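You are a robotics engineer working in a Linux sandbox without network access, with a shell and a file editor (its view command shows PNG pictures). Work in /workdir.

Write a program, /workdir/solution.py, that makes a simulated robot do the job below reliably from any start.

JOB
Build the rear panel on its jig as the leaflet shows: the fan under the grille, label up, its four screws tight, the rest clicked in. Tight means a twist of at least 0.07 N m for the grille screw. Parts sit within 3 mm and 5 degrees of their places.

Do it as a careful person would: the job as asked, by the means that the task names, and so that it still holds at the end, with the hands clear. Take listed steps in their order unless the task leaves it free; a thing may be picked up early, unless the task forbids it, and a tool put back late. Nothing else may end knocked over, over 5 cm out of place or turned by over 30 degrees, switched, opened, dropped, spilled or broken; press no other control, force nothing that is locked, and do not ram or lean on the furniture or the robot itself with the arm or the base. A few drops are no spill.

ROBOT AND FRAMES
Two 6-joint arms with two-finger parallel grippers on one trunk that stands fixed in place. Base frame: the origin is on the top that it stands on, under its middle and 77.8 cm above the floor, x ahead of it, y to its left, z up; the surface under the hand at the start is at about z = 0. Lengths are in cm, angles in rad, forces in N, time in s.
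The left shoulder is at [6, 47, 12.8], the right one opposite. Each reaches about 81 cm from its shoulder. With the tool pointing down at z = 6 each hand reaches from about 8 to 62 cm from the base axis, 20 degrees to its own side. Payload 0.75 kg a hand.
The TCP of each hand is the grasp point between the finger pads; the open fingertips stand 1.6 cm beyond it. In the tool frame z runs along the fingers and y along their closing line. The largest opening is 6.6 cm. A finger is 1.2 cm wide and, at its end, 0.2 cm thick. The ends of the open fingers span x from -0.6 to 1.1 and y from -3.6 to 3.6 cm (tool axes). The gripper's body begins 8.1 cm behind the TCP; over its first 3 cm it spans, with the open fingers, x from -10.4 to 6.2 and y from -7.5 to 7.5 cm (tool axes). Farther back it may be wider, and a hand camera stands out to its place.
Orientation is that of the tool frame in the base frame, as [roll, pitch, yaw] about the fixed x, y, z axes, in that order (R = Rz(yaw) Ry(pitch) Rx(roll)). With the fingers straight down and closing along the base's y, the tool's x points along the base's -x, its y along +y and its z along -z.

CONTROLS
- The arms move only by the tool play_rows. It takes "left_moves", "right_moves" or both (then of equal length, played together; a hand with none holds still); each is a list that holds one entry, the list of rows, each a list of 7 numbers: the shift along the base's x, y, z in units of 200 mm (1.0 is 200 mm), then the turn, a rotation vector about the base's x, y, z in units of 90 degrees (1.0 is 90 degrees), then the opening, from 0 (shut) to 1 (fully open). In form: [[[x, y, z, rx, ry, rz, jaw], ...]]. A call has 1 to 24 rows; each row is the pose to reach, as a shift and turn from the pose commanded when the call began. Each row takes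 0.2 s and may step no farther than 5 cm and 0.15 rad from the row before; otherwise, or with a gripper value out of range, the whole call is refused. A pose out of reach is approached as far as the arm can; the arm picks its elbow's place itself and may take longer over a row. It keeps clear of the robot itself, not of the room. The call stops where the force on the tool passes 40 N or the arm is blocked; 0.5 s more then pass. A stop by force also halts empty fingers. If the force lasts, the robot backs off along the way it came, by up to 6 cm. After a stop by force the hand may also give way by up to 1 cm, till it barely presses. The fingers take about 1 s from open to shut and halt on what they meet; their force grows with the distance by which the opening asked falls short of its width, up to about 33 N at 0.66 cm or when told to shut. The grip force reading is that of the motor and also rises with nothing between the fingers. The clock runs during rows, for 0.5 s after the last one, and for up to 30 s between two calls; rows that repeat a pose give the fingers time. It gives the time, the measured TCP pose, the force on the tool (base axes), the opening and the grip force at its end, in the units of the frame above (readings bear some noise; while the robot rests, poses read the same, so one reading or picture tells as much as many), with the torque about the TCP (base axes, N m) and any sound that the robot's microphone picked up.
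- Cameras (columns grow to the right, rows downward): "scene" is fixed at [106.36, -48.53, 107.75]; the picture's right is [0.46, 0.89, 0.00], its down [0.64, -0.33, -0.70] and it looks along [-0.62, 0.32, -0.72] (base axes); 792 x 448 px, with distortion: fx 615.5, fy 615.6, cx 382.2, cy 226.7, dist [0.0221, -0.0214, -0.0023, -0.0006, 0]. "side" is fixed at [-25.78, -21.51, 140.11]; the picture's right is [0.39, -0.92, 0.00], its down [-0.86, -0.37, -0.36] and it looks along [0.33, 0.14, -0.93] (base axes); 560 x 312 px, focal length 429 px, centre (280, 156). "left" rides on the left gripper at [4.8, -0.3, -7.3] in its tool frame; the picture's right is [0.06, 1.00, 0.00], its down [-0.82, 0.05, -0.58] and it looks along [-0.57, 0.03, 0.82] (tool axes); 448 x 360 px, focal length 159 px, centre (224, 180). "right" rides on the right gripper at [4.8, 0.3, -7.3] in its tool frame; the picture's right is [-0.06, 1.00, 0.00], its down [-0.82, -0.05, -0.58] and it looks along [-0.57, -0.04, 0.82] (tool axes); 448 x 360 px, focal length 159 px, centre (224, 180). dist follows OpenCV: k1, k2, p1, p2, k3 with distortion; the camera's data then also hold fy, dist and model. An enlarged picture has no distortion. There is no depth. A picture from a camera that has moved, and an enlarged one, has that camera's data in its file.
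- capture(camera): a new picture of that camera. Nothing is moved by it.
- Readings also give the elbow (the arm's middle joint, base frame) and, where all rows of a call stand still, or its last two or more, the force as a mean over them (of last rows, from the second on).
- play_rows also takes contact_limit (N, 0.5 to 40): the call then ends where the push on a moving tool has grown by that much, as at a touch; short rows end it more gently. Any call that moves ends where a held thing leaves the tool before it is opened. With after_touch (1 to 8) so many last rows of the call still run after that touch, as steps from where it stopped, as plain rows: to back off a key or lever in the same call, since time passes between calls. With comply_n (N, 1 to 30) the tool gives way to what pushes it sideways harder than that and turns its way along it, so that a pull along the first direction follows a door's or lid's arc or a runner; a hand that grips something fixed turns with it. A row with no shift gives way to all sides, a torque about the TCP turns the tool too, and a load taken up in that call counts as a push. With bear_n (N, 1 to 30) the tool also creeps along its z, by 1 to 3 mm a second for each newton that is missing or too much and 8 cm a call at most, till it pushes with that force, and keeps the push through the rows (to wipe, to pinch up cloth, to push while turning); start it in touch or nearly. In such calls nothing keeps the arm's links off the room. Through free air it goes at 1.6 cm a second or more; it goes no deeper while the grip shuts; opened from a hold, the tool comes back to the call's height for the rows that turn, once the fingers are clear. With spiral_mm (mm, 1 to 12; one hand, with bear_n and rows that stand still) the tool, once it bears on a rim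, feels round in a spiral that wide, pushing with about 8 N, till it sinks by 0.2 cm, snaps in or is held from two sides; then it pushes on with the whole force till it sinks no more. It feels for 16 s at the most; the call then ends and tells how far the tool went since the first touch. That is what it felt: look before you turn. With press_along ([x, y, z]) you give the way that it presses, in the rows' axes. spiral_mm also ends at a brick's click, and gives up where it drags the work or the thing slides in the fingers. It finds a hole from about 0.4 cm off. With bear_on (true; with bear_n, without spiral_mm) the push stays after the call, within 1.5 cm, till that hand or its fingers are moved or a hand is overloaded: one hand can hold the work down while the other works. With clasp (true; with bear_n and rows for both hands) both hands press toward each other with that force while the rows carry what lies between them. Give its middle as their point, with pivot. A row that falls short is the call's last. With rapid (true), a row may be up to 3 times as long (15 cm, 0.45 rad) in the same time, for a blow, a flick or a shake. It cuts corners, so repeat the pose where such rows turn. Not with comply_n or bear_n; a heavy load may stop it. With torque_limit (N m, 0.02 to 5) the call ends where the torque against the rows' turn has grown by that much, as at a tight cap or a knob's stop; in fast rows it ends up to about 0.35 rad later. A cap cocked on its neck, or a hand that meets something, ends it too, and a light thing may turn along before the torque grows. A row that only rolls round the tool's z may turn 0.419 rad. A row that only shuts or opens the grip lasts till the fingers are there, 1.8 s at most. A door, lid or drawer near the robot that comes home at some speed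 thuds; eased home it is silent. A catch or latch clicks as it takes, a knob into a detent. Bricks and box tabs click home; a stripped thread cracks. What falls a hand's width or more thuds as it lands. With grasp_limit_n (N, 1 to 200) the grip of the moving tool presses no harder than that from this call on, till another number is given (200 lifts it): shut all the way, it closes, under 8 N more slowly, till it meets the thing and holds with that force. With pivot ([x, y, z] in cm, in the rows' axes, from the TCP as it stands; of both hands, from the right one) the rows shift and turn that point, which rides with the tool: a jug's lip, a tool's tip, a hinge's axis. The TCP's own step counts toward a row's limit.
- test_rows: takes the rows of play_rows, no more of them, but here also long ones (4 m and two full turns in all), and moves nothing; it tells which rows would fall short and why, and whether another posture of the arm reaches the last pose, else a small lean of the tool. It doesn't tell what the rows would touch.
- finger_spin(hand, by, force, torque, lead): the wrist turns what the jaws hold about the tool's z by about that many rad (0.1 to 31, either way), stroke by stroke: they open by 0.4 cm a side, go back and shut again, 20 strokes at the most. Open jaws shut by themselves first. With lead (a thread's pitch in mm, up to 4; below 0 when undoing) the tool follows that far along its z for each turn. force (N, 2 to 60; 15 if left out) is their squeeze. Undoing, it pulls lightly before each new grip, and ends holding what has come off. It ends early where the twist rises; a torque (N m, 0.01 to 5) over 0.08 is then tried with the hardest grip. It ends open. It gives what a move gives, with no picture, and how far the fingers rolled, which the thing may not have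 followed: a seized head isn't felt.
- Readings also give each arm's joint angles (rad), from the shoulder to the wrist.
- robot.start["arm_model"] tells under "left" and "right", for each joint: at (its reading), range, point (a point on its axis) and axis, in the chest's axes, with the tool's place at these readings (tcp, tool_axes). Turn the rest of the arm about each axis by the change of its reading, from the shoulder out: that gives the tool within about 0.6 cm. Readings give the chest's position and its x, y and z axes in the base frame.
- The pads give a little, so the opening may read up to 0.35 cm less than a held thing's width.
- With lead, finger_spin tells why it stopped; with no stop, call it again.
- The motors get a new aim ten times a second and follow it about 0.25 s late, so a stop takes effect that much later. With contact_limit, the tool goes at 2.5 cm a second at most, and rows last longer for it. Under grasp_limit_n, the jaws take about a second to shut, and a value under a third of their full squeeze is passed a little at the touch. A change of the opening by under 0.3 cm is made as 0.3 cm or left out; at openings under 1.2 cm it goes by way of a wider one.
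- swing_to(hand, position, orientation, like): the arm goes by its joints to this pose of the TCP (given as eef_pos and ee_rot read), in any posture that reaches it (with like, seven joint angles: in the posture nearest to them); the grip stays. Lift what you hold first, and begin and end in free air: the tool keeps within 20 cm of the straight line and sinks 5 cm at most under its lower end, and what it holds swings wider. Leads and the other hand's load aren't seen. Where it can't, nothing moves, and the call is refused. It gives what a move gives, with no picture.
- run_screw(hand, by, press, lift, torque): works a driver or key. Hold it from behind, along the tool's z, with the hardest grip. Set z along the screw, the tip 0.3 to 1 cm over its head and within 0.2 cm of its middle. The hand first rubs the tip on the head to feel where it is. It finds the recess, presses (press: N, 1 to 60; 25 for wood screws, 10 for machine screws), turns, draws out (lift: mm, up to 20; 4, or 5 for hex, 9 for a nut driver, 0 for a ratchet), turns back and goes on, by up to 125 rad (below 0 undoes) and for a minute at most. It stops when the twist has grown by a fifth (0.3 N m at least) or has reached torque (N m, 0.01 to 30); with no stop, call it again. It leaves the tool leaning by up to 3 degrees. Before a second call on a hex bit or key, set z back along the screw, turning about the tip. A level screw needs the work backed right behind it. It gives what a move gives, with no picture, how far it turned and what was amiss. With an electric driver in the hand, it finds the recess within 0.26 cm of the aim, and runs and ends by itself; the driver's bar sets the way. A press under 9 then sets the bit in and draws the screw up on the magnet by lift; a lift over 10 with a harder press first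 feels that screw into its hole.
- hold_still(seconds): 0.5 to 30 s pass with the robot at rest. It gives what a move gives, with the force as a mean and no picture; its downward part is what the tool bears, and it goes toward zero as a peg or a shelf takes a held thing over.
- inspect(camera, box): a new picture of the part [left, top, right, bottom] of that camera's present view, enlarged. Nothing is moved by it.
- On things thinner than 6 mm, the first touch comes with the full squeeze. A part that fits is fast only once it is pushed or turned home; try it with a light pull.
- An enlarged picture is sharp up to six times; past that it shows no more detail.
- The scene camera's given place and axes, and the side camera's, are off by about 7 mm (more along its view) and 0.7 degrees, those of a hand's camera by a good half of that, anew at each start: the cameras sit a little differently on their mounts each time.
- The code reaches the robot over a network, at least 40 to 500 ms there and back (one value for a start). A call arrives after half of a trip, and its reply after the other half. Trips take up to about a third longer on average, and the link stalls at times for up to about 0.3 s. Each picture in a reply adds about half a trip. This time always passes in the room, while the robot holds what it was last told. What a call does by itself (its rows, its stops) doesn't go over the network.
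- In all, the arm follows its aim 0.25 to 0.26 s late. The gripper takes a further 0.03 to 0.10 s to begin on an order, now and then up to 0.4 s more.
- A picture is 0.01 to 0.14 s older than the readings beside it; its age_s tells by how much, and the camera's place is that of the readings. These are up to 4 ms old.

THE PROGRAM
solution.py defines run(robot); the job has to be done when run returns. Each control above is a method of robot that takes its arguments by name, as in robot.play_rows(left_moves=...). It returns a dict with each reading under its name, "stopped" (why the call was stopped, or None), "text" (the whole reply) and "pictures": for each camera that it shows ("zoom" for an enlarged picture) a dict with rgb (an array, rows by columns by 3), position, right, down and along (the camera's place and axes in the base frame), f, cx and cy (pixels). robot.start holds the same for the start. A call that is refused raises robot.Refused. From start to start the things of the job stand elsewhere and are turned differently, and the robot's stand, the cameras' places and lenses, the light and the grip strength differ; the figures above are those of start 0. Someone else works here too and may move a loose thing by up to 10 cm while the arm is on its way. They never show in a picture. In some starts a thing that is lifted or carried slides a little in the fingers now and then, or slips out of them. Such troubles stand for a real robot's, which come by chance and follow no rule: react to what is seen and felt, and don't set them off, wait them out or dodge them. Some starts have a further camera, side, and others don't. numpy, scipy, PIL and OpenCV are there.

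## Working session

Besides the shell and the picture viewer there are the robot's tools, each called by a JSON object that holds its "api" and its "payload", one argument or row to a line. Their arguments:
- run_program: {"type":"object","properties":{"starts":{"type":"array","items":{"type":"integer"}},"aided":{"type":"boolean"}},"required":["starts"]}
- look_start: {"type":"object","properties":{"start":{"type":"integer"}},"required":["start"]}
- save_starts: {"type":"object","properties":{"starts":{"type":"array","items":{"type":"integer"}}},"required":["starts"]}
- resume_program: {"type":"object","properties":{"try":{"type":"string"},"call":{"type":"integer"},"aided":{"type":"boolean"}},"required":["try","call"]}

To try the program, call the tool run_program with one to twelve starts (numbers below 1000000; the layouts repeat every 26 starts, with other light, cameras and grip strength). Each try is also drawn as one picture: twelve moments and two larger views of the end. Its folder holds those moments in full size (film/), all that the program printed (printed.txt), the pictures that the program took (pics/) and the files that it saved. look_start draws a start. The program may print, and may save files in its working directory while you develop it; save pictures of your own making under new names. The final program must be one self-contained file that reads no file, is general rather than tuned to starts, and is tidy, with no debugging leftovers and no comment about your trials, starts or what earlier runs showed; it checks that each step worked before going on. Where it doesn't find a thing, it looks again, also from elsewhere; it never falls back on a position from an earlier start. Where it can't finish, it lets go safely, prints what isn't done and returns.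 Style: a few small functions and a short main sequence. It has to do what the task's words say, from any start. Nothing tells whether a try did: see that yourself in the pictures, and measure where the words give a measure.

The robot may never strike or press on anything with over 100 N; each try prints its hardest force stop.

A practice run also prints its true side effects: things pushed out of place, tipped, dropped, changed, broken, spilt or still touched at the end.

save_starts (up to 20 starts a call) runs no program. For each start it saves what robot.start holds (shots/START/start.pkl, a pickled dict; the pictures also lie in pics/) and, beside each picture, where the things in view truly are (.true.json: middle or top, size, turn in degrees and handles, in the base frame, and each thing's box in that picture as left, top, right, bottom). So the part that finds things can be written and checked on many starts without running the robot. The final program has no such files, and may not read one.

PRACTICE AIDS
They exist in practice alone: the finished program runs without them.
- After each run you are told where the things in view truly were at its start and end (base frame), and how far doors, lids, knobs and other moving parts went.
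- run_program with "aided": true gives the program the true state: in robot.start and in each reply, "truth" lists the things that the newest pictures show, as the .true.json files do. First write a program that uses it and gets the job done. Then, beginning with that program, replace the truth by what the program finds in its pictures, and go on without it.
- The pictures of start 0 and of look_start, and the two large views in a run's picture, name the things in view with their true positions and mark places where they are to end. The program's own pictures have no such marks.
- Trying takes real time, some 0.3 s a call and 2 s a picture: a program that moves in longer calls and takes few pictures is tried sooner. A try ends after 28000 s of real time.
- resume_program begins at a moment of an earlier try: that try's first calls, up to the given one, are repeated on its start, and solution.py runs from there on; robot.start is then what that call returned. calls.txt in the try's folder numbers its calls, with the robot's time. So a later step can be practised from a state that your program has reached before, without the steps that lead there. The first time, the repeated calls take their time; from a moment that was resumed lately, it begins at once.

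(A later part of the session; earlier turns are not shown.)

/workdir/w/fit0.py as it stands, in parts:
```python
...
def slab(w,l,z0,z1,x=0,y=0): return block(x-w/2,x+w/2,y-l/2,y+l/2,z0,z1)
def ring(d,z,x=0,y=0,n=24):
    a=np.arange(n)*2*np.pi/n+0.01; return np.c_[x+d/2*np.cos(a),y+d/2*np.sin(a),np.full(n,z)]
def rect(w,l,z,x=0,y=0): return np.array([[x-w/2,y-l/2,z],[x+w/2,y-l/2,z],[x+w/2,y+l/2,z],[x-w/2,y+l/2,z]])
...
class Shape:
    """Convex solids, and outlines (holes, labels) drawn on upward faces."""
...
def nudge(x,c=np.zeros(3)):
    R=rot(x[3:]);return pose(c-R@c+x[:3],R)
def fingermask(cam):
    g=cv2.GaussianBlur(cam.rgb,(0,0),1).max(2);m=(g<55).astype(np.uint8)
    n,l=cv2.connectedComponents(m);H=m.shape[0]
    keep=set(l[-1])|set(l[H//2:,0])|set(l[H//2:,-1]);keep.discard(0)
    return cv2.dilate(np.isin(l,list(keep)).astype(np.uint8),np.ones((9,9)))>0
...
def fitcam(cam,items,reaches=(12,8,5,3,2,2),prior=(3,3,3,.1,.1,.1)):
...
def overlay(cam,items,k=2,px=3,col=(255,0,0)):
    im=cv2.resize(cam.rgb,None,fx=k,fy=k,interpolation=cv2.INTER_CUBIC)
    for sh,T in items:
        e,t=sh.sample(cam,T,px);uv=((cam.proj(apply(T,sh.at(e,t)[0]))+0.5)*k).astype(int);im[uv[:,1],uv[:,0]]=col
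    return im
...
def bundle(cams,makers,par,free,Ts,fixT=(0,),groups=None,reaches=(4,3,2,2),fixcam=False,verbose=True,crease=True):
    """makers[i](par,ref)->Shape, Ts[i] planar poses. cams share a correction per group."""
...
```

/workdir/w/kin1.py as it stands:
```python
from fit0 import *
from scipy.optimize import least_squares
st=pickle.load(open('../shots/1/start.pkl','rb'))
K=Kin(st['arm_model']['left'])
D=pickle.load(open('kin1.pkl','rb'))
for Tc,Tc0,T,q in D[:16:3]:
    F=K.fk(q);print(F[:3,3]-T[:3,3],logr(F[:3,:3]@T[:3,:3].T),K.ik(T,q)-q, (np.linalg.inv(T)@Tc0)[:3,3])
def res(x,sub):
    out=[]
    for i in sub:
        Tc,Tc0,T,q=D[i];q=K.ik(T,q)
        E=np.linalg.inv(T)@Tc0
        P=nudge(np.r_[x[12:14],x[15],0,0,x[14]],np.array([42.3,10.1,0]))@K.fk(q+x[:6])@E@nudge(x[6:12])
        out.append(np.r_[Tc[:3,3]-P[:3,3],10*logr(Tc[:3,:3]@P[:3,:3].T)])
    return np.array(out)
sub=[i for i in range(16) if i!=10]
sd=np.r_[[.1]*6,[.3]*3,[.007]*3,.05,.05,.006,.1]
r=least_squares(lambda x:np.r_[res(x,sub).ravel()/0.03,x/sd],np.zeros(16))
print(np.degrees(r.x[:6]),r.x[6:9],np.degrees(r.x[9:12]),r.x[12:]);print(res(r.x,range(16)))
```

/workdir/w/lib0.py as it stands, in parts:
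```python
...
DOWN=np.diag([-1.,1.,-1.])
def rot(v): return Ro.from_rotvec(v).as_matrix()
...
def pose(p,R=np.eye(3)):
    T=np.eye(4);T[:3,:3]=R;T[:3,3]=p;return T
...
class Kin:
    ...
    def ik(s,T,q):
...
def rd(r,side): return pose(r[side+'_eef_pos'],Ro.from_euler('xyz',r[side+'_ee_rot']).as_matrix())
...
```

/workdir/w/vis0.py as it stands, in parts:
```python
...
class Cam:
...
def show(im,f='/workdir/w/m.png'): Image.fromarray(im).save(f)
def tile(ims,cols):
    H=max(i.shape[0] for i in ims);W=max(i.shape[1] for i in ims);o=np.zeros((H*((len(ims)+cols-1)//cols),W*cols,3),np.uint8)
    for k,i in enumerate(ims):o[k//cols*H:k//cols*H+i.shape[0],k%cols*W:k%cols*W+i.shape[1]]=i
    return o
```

View /workdir/w/m.png

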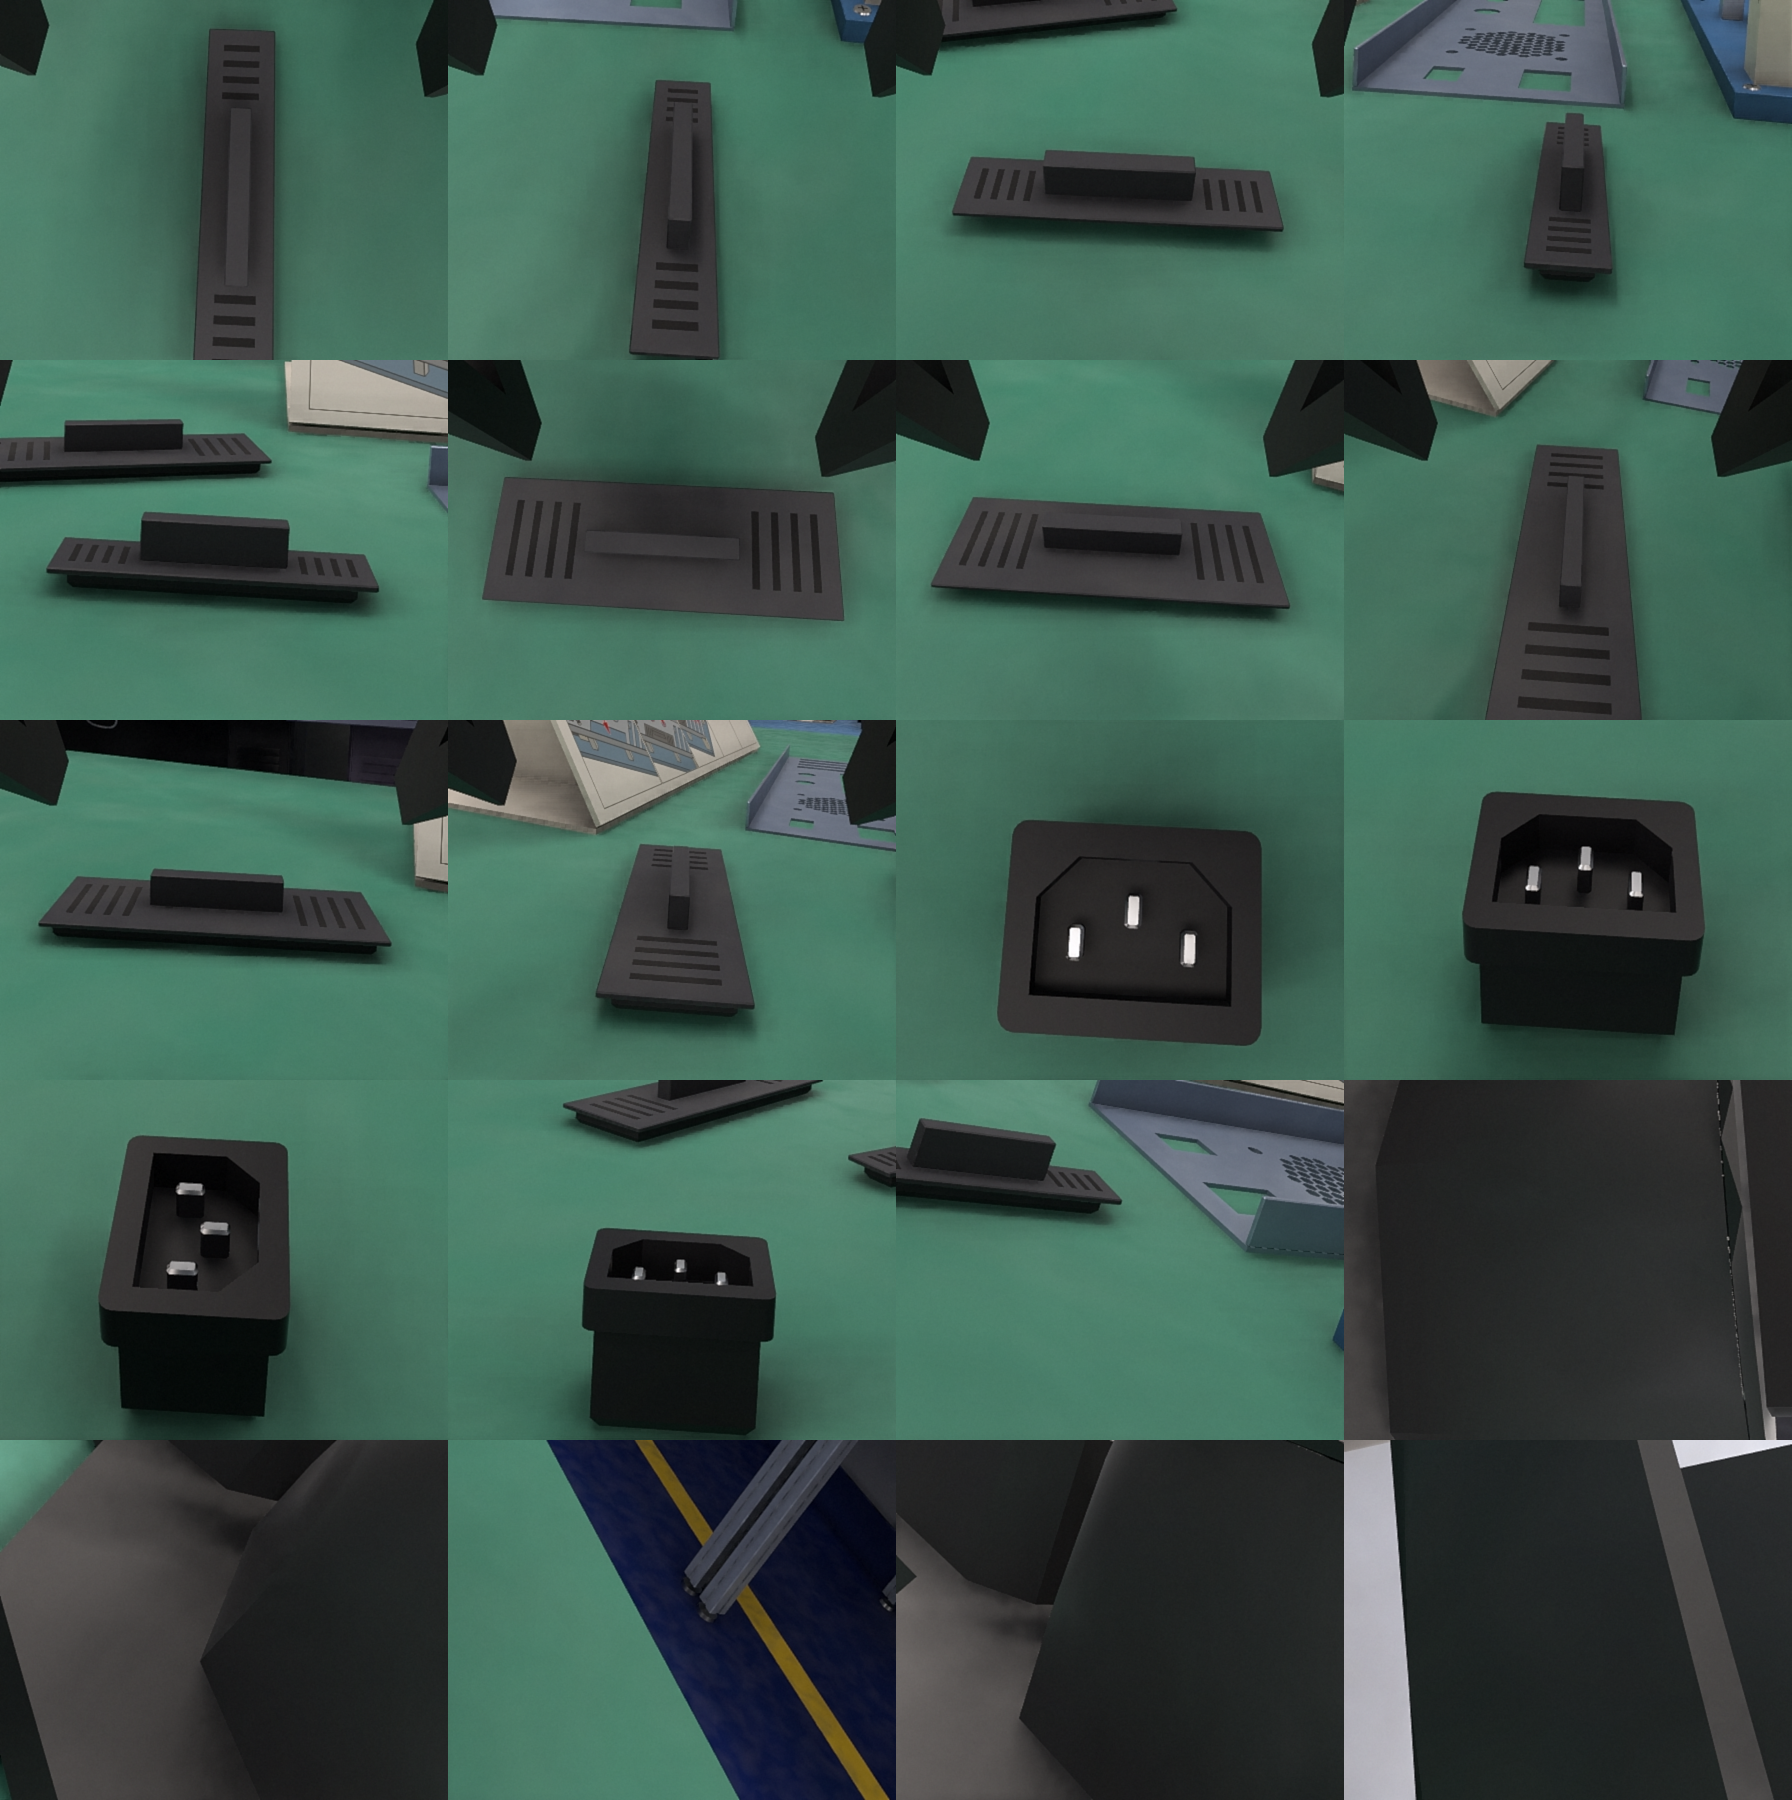

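View /workdir/w/m2.png

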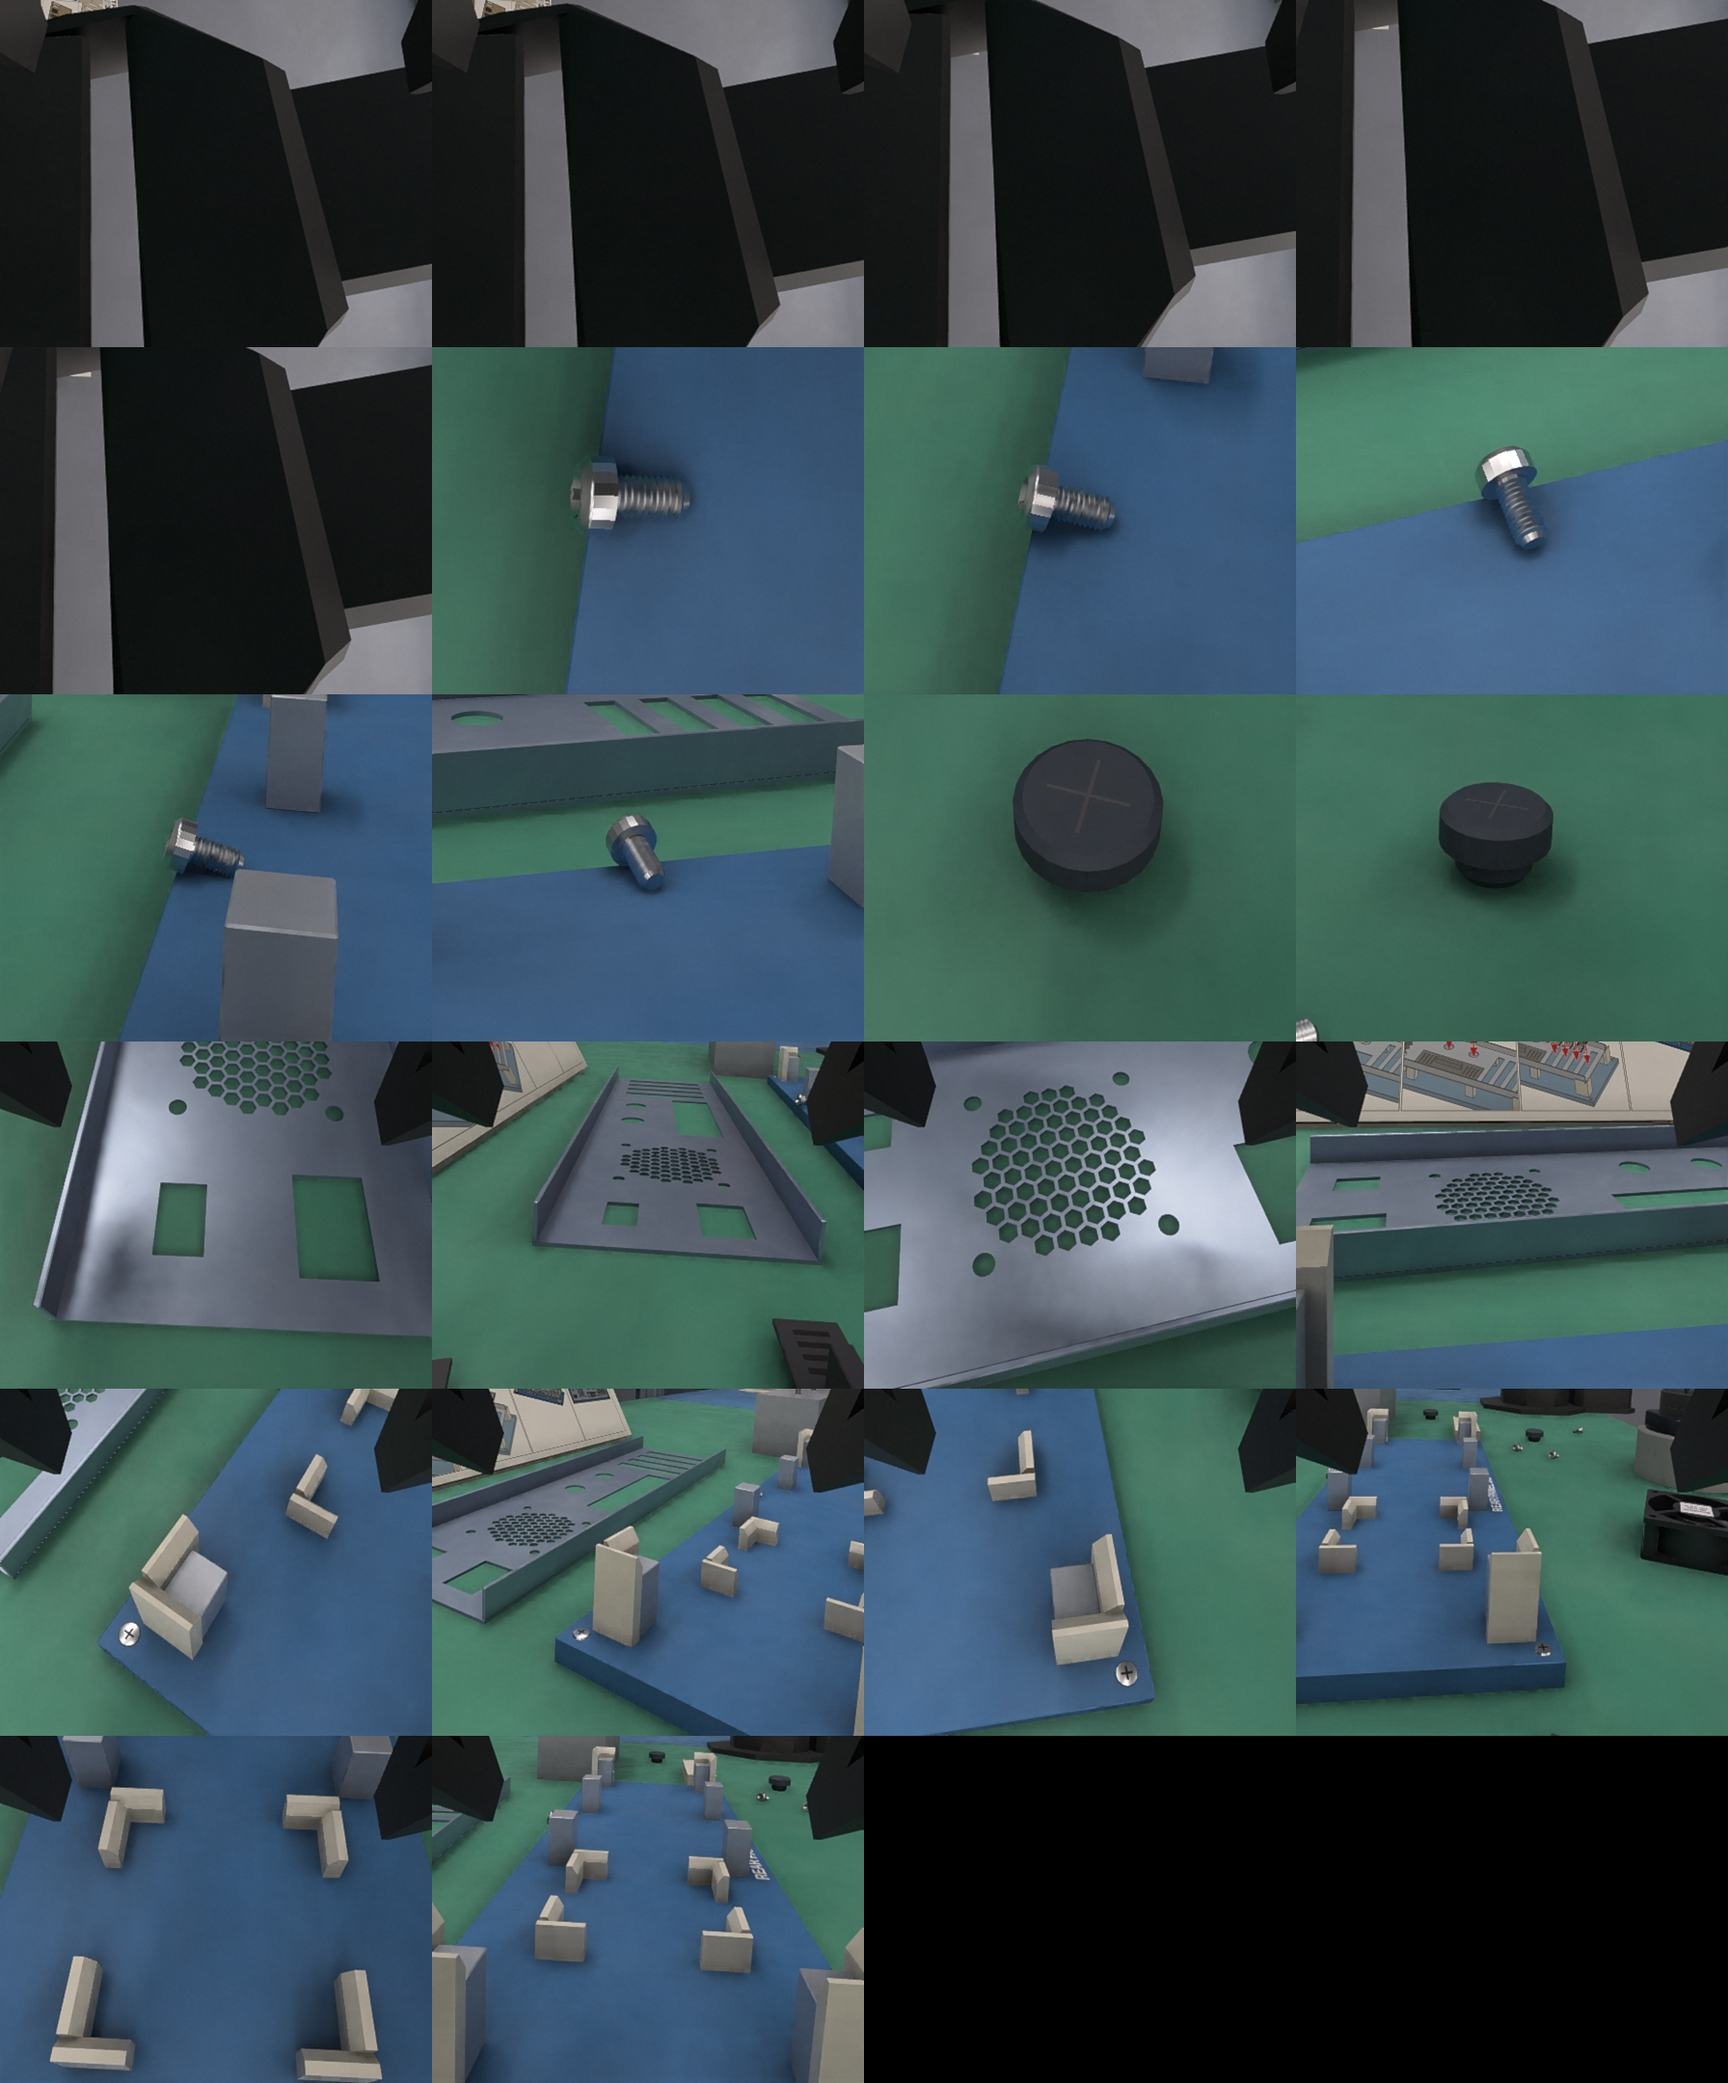

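```bash
cd /workdir/w
cat > models0.py <<'E'
from fit0 import *
PAR=dict(pl=33,pw=10,pt=.15,fh=1.55,ft=.12,rx=-14,ry=2.1,rw=1.95,rl=1.35,ix=-14,iy=-2,iw=2.75,il=2.0,fx=-8,fy=0,fs=2.5,fd=.55,g0=0,g1=4.4,gy=2.4,gd=1.62,ox=2.2,oy=-2.1,ow=10,ol=3,s0=8.9,sp=2.032,sw=1.16,sl=7,sy=0,
 jl=36.4,jw=12.8,jh=1,ph=3.5,px=1.4,py=1.2,p1=-3.0,p2=7,p3=15.8,pyy=4.4,p3y=4.4,nx=-8,ng=3.02,nt=.4,nl=1.1,nl2=1.1,nh=1.8,nL=.6,na=.55,nc=.3,gx=16.53,gyy=5.03,gt=.4,gl=1.8,gl2=1.2,gh=3.85,gL=.75,ga=.55,gc=.3,ne=0,ge=0,ne2=0,ge2=0)
def panel(p,ref=None):
    t=p['pt']
    holes=[rect(p['rw'],p['rl'],t,p['rx'],p['ry']),rect(p['iw'],p['il'],t,p['ix'],p['iy']),rect(p['ow'],p['ol'],t,p['ox'],p['oy'])]
    holes+=[rect(p['sw'],p['sl'],t,p['s0']+i*p['sp'],p['sy']) for i in range(4)]
    holes+=[ring(p['gd'],t,p[k],p['gy']) for k in('g0','g1')]
    holes+=[ring(p['fd'],t,p['fx']+a*p['fs'],p['fy']+b*p['fs']) for a in(-1,1) for b in (-1,1)]
    return Shape([slab(p['pl'],p['pw']-2*p['ft'],0,t)]+[slab(p['pl'],p['ft'],0,p['fh'],0,s*(p['pw']-p['ft'])/2) for s in(-1,1)],holes,ref=ref)
def corner(cx,gx,gy,t,l,l2,z0,h,L,a,c,e,e2):
    out=[];s,k=np.sin(a),np.cos(a)
    for prof in ([(0,z0),(t,z0),(0,h),(t,h)],[(0,h),(L*s,h+L*k),(L*s+c*k,h+L*k-c*s),(c*k,h-c*s)]):
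      for sx,sy in product((-1,1),repeat=2):
        out.append(np.array([(cx+sx*(gx+a),sy*b,z) for a,z in prof for b in (gy-l2,gy+e2)]))
        out.append(np.array([(cx+sx*b,sy*(gy+a),z) for a,z in prof for b in (gx-l,gx+e)]))
    return out
def jig(p,ref=None):
    S=[slab(p['jl'],p['jw'],0,p['jh'])]
    S+=[slab(p['px'],p['py'],p['jh'],p['ph'],x,s*p['pyy']) for x in(p['p1'],p['p2']) for s in(-1,1)]
    S+=[slab(p['px'],p['py'],p['jh'],p['ph'],a*p['p3'],s*p['p3y']) for a in(-1,1) for s in(-1,1)]
    S+=corner(p['nx'],p['ng'],p['ng'],p['nt'],p['nl'],p['nl2'],p['jh'],p['nh'],p['nL'],p['na'],p['nc'],p['ne'],p['ne2'])
    S+=corner(0,p['gx'],p['gyy'],p['gt'],p['gl'],p['gl2'],p['jh'],p['gh'],p['gL'],p['ga'],p['gc'],p['ge'],p['ge2'])
    return Shape(S,ref=ref)
E
cat > ba2.py <<'E'
from models0 import *
_,Ts=pickle.load(open('par1.pkl','rb'));par=dict(PAR);par.update(ne2=.35,ge2=.35)
st=pickle.load(open('../shots/1/start.pkl','rb'));K=Kin(st['arm_model']['left'])
off=np.radians([-1.262,-0.244,-0.272,2.364,1.767,-0.633]);mo=np.r_[0.061,-0.057,0.183,np.radians([0.333,0.148,0.101])]
W=nudge(np.r_[0.171,-0.151,0,0,0,-0.014],np.array([42.3,10.1,0]))
def calcam(l):
    cam=Cam(l[3]);E=np.linalg.inv(l[4])@cam.T;cam.T=W@K.fk(K.ik(l[4],l[5])+off)@E@nudge(mo);cam.mask=fingermask(cam);return cam
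if __name__=='__main__':
    it=[(panel(par),Ts[0]),(jig(par),Ts[1])];cams=[]
    for f in ('006','007'):
      for l in pickle.load(open(f'../runs/{f}_start1/log.pkl','rb')):
        if l[0]=='pic' and l[2] in ('a','b','jig'):
            cam=calcam(l);s=fitcam(cam,it,(8,5,4,3,2),(.1,.1,.1,.005,.005,.005));cams.append(cam)
    free=[k for k in par if k not in('pl',)]
    bundle(cams,[panel,jig],par,free,Ts,reaches=(5,4,4,3,3,2,2))
    pickle.dump((par,Ts),open('par2.pkl','wb'))
    it=[(panel(par),Ts[0]),(jig(par),Ts[1])]
    show(tile([overlay(cams[i],it,px=2)[::-1,::-1] for i in (-9,-6,-3,-2)],2))
E
time python3 ba2.py
```

```text
reach 5 median |d| 0.25
reach 4 median |d| 0.245
reach 4 median |d| 0.247
reach 3 median |d| 0.216
reach 3 median |d| 0.216
reach 2 median |d| 0.196
reach 2 median |d| 0.192
pw=9.843(0.010) pt=0.157(0.004) fh=1.534(0.004) ft=-0.002(0.002) rx=-14.002(0.006) ry=2.157(0.006) rw=1.946(0.010) rl=1.327(0.009) ix=-14.001(0.005) iy=-1.935(0.006) iw=2.743(0.008) il=2.005(0.007) fx=-8.016(0.009) fy=0.076(0.006) fs=2.500(0.004) fd=0.565(0.007) g0=-0.004(0.016) g1=4.393(0.020) gy=2.488(0.013) gd=1.605(0.017) ox=2.188(0.011) oy=-2.022(0.006) ow=9.981(0.016) ol=2.986(0.009) s0=8.895(0.012) sp=2.031(0.004) sw=1.141(0.008) sl=7.036(0.033) sy=0.101(0.017) jl=36.370(0.019) jw=12.765(0.008) jh=0.953(0.005) ph=3.439(0.006) px=1.390(0.005) py=1.193(0.003) p1=-3.002(0.007) p2=6.989(0.009) p3=15.782(0.009) pyy=4.394(0.003) p3y=4.398(0.004) nx=-7.995(0.007) ng=3.022(0.002) nt=0.426(0.004) nl=1.259(0.009) nl2=1.097(0.003) nh=1.781(0.007) nL=0.563(0.004) na=0.460(0.006) nc=0.297(0.003) gx=16.500(0.009) gyy=5.014(0.004) gt=0.514(0.003) gl=1.789(0.005) gl2=1.294(0.003) gh=3.862(0.007) gL=0.779(0.004) ga=0.710(0.006) gc=0.000(0.004) ne=0.000(0.004) ge=-0.000(0.006) ne2=0.513(0.004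) ge2=0.517(0.004)
real	0m8.608s
user	0m12.990s
sys	0m0.139s
```

View /workdir/w/m.png

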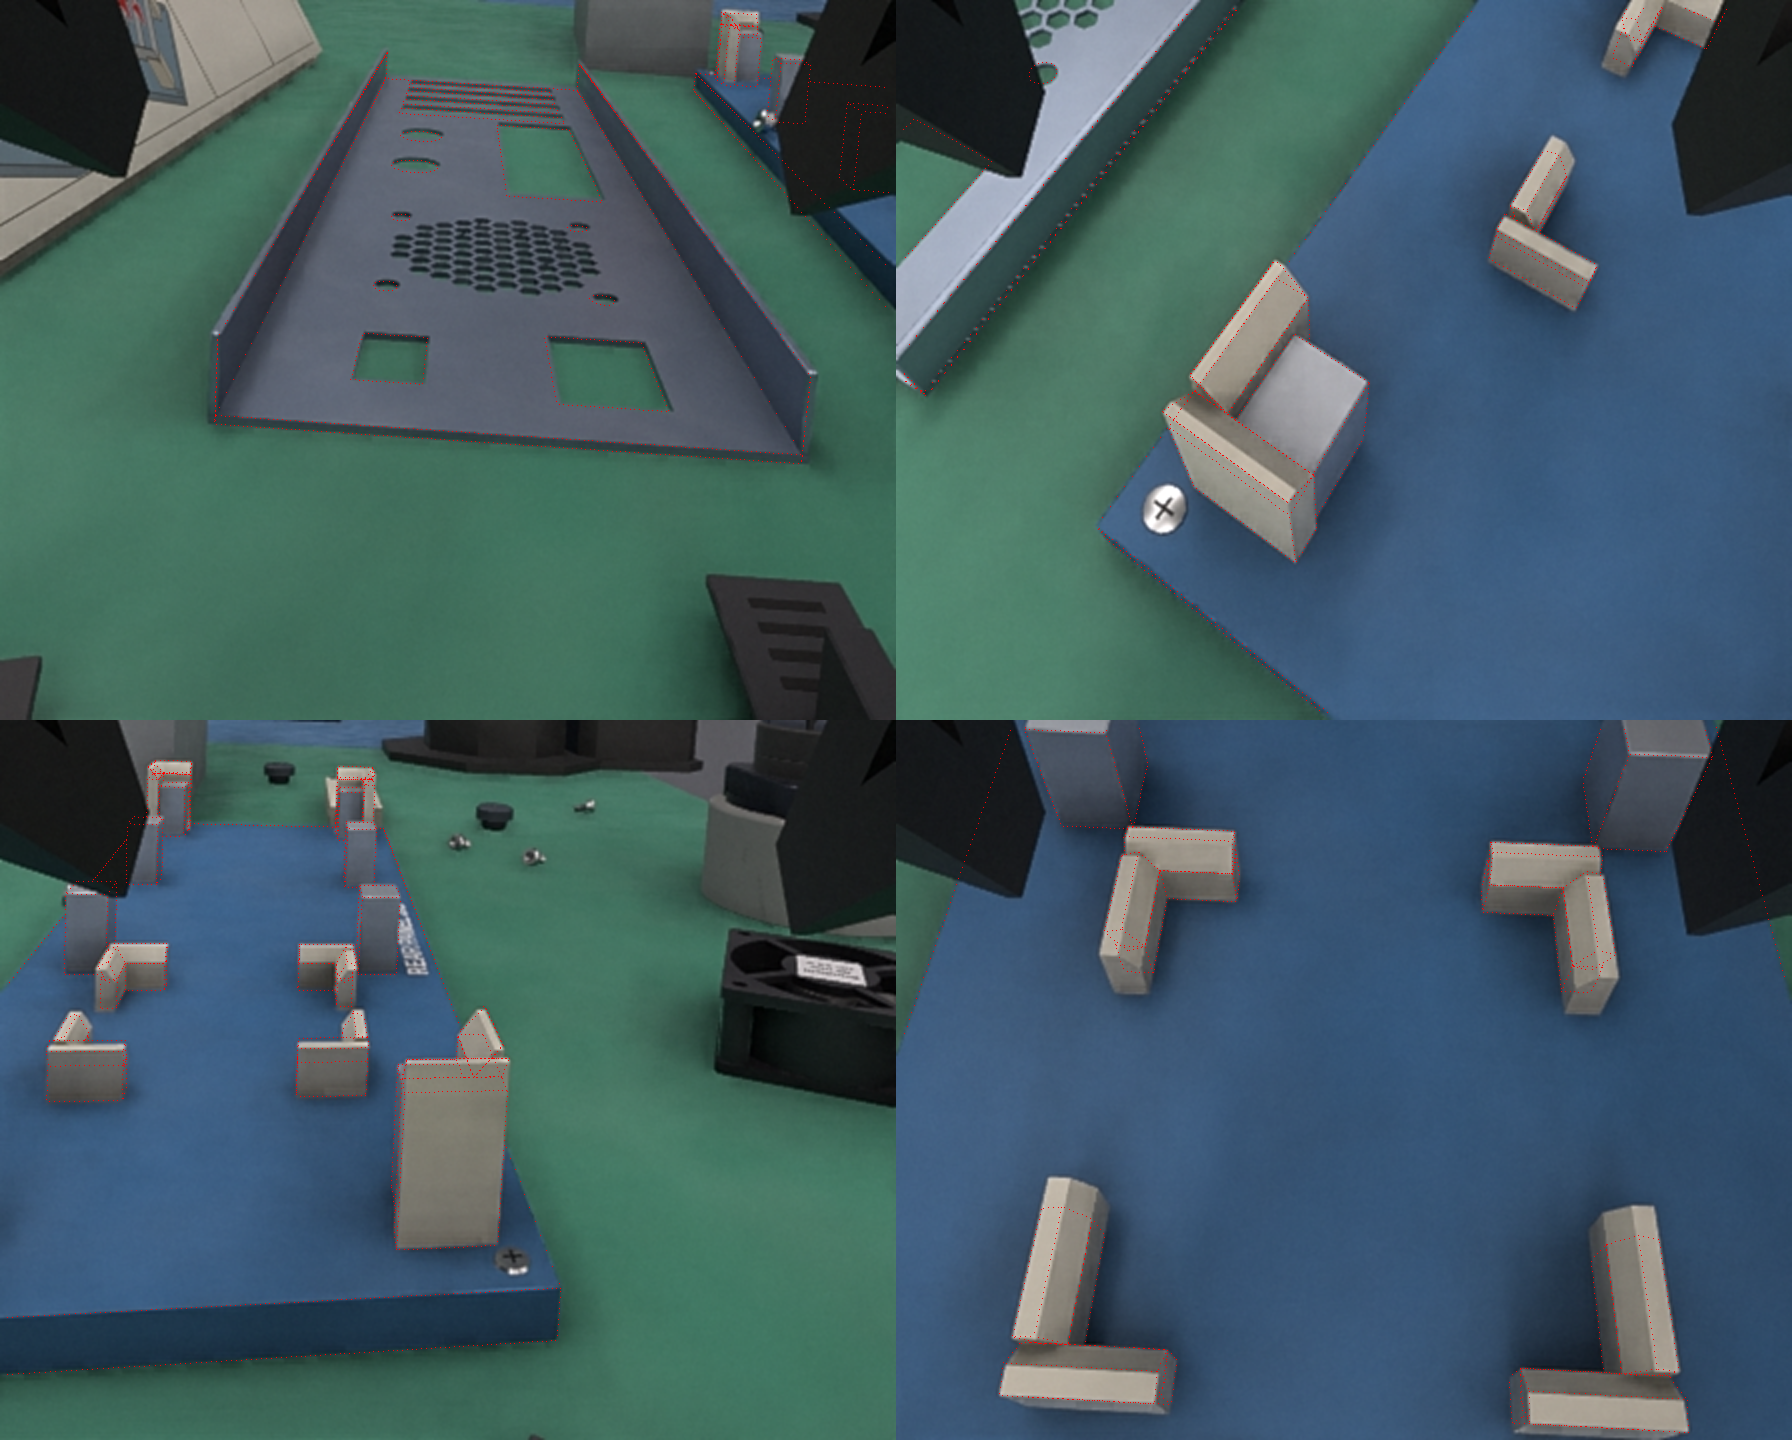

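```bash
cd /workdir/w; python3 - <<'E'
import re
s=open('models0.py').read()
a=s.index('def corner');b=s.index('def jig')
s=s[:a]+'''def corner(cx,gx,gy,t,l,l2,z0,h,L,a,c,e,e2):
    out=[];prof=[(0,z0),(t,z0),(0,h),(c,h+L),(t,h+L)]
    for sx,sy in product((-1,1),repeat=2):
        out.append(np.array([(cx+sx*(gx+a),sy*b,z) for a,z in prof for b in (gy-l2,gy+t)]))
        out.append(np.array([(cx+sx*b,sy*(gy+a),z) for a,z in prof for b in (gx-l,gx)]))
    return out
'''+s[b:]
s+="PAR.update(nt=.5,gt=.5,nL=.5,gL=.5,gh=3.95,pt=.2,fh=1.6,ft=.15,nl=1.25,gl2=1.3,ry=2.1)\n"
open('models0.py','w').write(s)
s=open('ba2.py').read()
s=s.replace("if k not in('pl',)","if k not in('pl','ft','pw','fh','na','ga','ne','ge','ne2','ge2')").replace("show(tile","0 and show(tile")
open('ba2.py','w').write(s)
E
python3 ba2.py | tail -2
cat > fing.py <<'E'
from fit0 import *
log=pickle.load(open('../runs/006_start1/log.pkl','rb'))
mo=np.r_[0.061,-0.057,0.183,np.radians([0.333,0.148,0.101])]
ps=[l for l in log if l[0]=='pic' and l[2] in('f','fz')]
FP=dict(xa=-.15,xb=.75,za=1.58,zb=1.78,t=.12,sa=.25,sb=.25,toe=.03,oa=.4,gap=.0)
def finger(p,w):
    out=[]
    for s in (-1,1):
        y=w/2+p['gap'];h=3.5
        out.append(np.array([(p['xa'],s*y,p['za']),(p['xb'],s*y,p['zb']),(p['xa'],s*(y+p['t']),p['za']),(p['xb'],s*(y+p['t']),p['zb']),
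          *[(x,s*yy,1.6-h) for x in (p['xa']-h*p['sa'],p['xb']+h*p['sb']) for yy in (y+h*p['toe'],y+p['t']+h*p['oa'])]]))
    return out
cams=[]
for l in ps:
    c=Cam(l[3]);c.T=np.linalg.inv(l[4])@c.T@nudge(mo);c.w=l[6];cams.append(c)
print(np.mean([c.T for c in cams],0))
if __name__=='__main__':
    ims=[]
    for c in cams[1:6:2]+[cams[4]]:
        c.rgb=(255*(c.rgb/255.)**0.55).astype(np.uint8)
        ims.append(overlay(c,[(Shape(finger(FP,c.w)),np.eye(4))],px=2))
    show(tile(ims,2))
E
python3 fing.py
```

```text
reach 2 median |d| 0.191
pt=0.218(0.004) rx=-14.006(0.007) ry=2.095(0.006) rw=1.946(0.010) rl=1.335(0.009) ix=-14.016(0.005) iy=-2.003(0.006) iw=2.738(0.009) il=2.003(0.007) fx=-7.998(0.009) fy=0.014(0.008) fs=2.506(0.005) fd=0.537(0.010) g0=0.016(0.018) g1=4.418(0.020) gy=2.419(0.014) gd=1.613(0.018) ox=2.214(0.011) oy=-2.097(0.006) ow=9.985(0.017) ol=2.985(0.009) s0=8.921(0.011) sp=2.030(0.004) sw=1.141(0.008) sl=7.062(0.033) sy=0.036(0.017) jl=36.457(0.019) jw=12.794(0.007) jh=0.985(0.005) ph=3.472(0.007) px=1.394(0.005) py=1.195(0.003) p1=-3.005(0.007) p2=7.008(0.009) p3=15.822(0.009) pyy=4.406(0.003) p3y=4.414(0.004) nx=-8.007(0.007) ng=3.032(0.003) nt=0.513(0.002) nl=1.606(0.004) nl2=1.103(0.003) nh=1.812(0.013) nL=0.387(0.012) nc=0.249(0.003) gx=16.550(0.009) gyy=5.037(0.005) gt=0.510(0.003) gl=1.805(0.005) gl2=1.305(0.004) gh=3.886(0.016) gL=0.534(0.016) gc=0.348(0.004)
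[[ 0.06  -0.82  -0.57   4.711]
 [ 0.998  0.047  0.037 -0.24 ]
 [-0.003 -0.571  0.821 -7.062]
 [ 0.     0.     0.     1.   ]]
```

View /workdir/w/m.png

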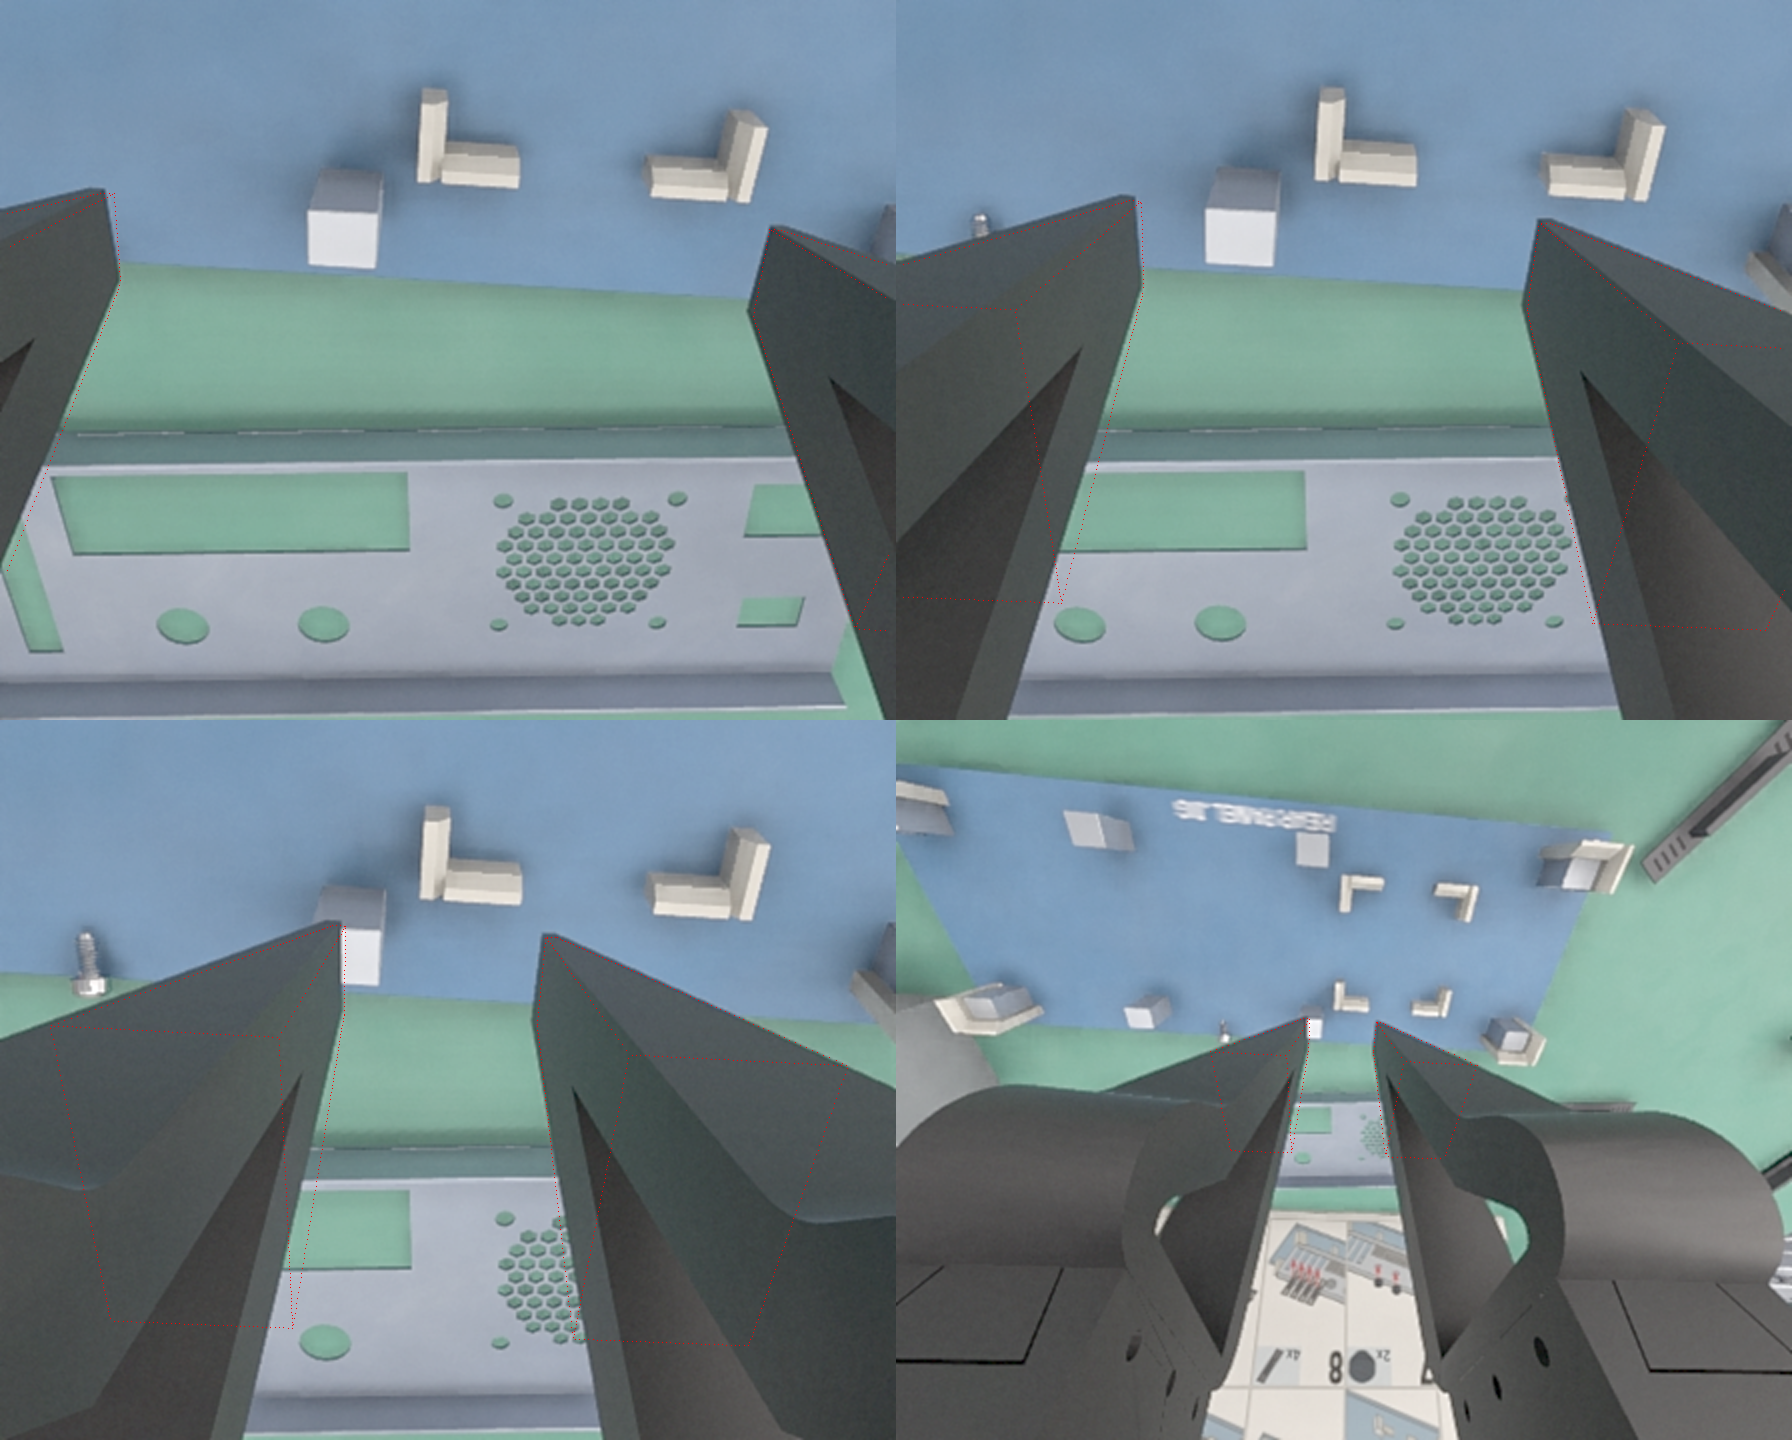

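```bash
cd /workdir/w; cat > fr2.py <<'E'
from lib0 import *
st=pickle.load(open('../shots/1/start.pkl','rb'))
K=Kin(st['arm_model']['left'])
X=[];Y=[];Q=[]
T0=rd(st,'left')
for f in ('006','007'):
  for l in pickle.load(open(f'../runs/{f}_start1/log.pkl','rb')):
    if l[0]!='move' or l[1]!='left':continue
    r=l[3];T=rd(r,'left');q=K.ik(T,np.array(r['left_joint angles'])[J])
    C=l[2].copy();C[:3,:3]=C[:3,:3]@T0[:3,:3].T@DOWN
    if np.linalg.norm(C[:3,3]-T[:3,3])>3:continue
    qc=K.ik(C,q);_,Jm=K.fk(q,True);Jm[:3]/=100
    X.append(qc-q);Y.append(Jm.T@np.r_[r['left_ft_force'],r['left_moment']]);Q.append(q)
X=np.array(X);Y=np.array(Y);Q=np.array(Q)
r2=(6*np.cos(Q[:,1])+30*np.sin(Q[:,1])+30*np.sin(Q[:,1]+Q[:,2]))
for j in range(6):
    A=np.c_[X[:,j],np.ones(len(X)),r2-35];c=np.linalg.lstsq(A,Y[:,j],rcond=None)[0]
    print(j,c,'res',np.std(A@c-Y[:,j]).round(3),'tau range',np.percentile(Y[:,j],[2,98]),'lag',np.percentile(X[:,j],[2,98]))
# analytic check
def Ry(a):return rot([0,a,0])
def Rz(a):return rot([0,0,a])
def fk(q,s):
    A=Rz(s*q[0])@Ry(q[1]);B=A@Ry(q[2]);C=B@Rz(s*q[3])@Ry(q[4])@Rz(s*q[5])
    return pose(np.array([6,-47*s,12.8])+A@[6,0,30]+30*B[:,2]+20*C[:,2],C)
for side,s in(('left',-1),('right',1)):
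  for k in (0,1,5,13):
    m=pickle.load(open(f'../shots/{k}/start.pkl','rb'))['arm_model'][side]
    F=fk(np.array(m['at'])[J],s);print(F[:3,3]-m['tcp']-(0,0,12.8),abs(F[:3,:3].T-m['tool_axes']).max().round(4))
E
python3 fr2.py
```

```text
0 [-1.696  0.031  0.002] res 0.342 tau range [-0.77   0.882] lag [-0.007  0.007]
1 [-31.091  -0.044  -0.004] res 0.821 tau range [-1.342  2.483] lag [-0.043  0.011]
2 [-121.455   -0.041    0.008] res 1.27 tau range [-3.004  3.498] lag [-0.02  0.01]
3 [ 1.231  0.002 -0.   ] res 0.231 tau range [-0.602  0.562] lag [-0.012  0.013]
4 [2.035 0.118 0.035] res 0.921 tau range [-1.753  2.079] lag [-0.015  0.012]
5 [-0.259 -0.002 -0.   ] res 0.029 tau range [-0.068  0.051] lag [-0.01   0.019]
[ 0.027 -0.035 -0.032] 0.0009
[ 0.035 -0.012 -0.017] 0.0009
[ 0.023 -0.039 -0.027] 0.0009
[ 0.023 -0.037 -0.033] 0.0008
[ 0.013  0.028 -0.049] 0.0009
[ 0.037  0.005 -0.019] 0.0008
[ 0.004  0.029 -0.058] 0.001
[ 0.015  0.035 -0.053] 0.0009
```

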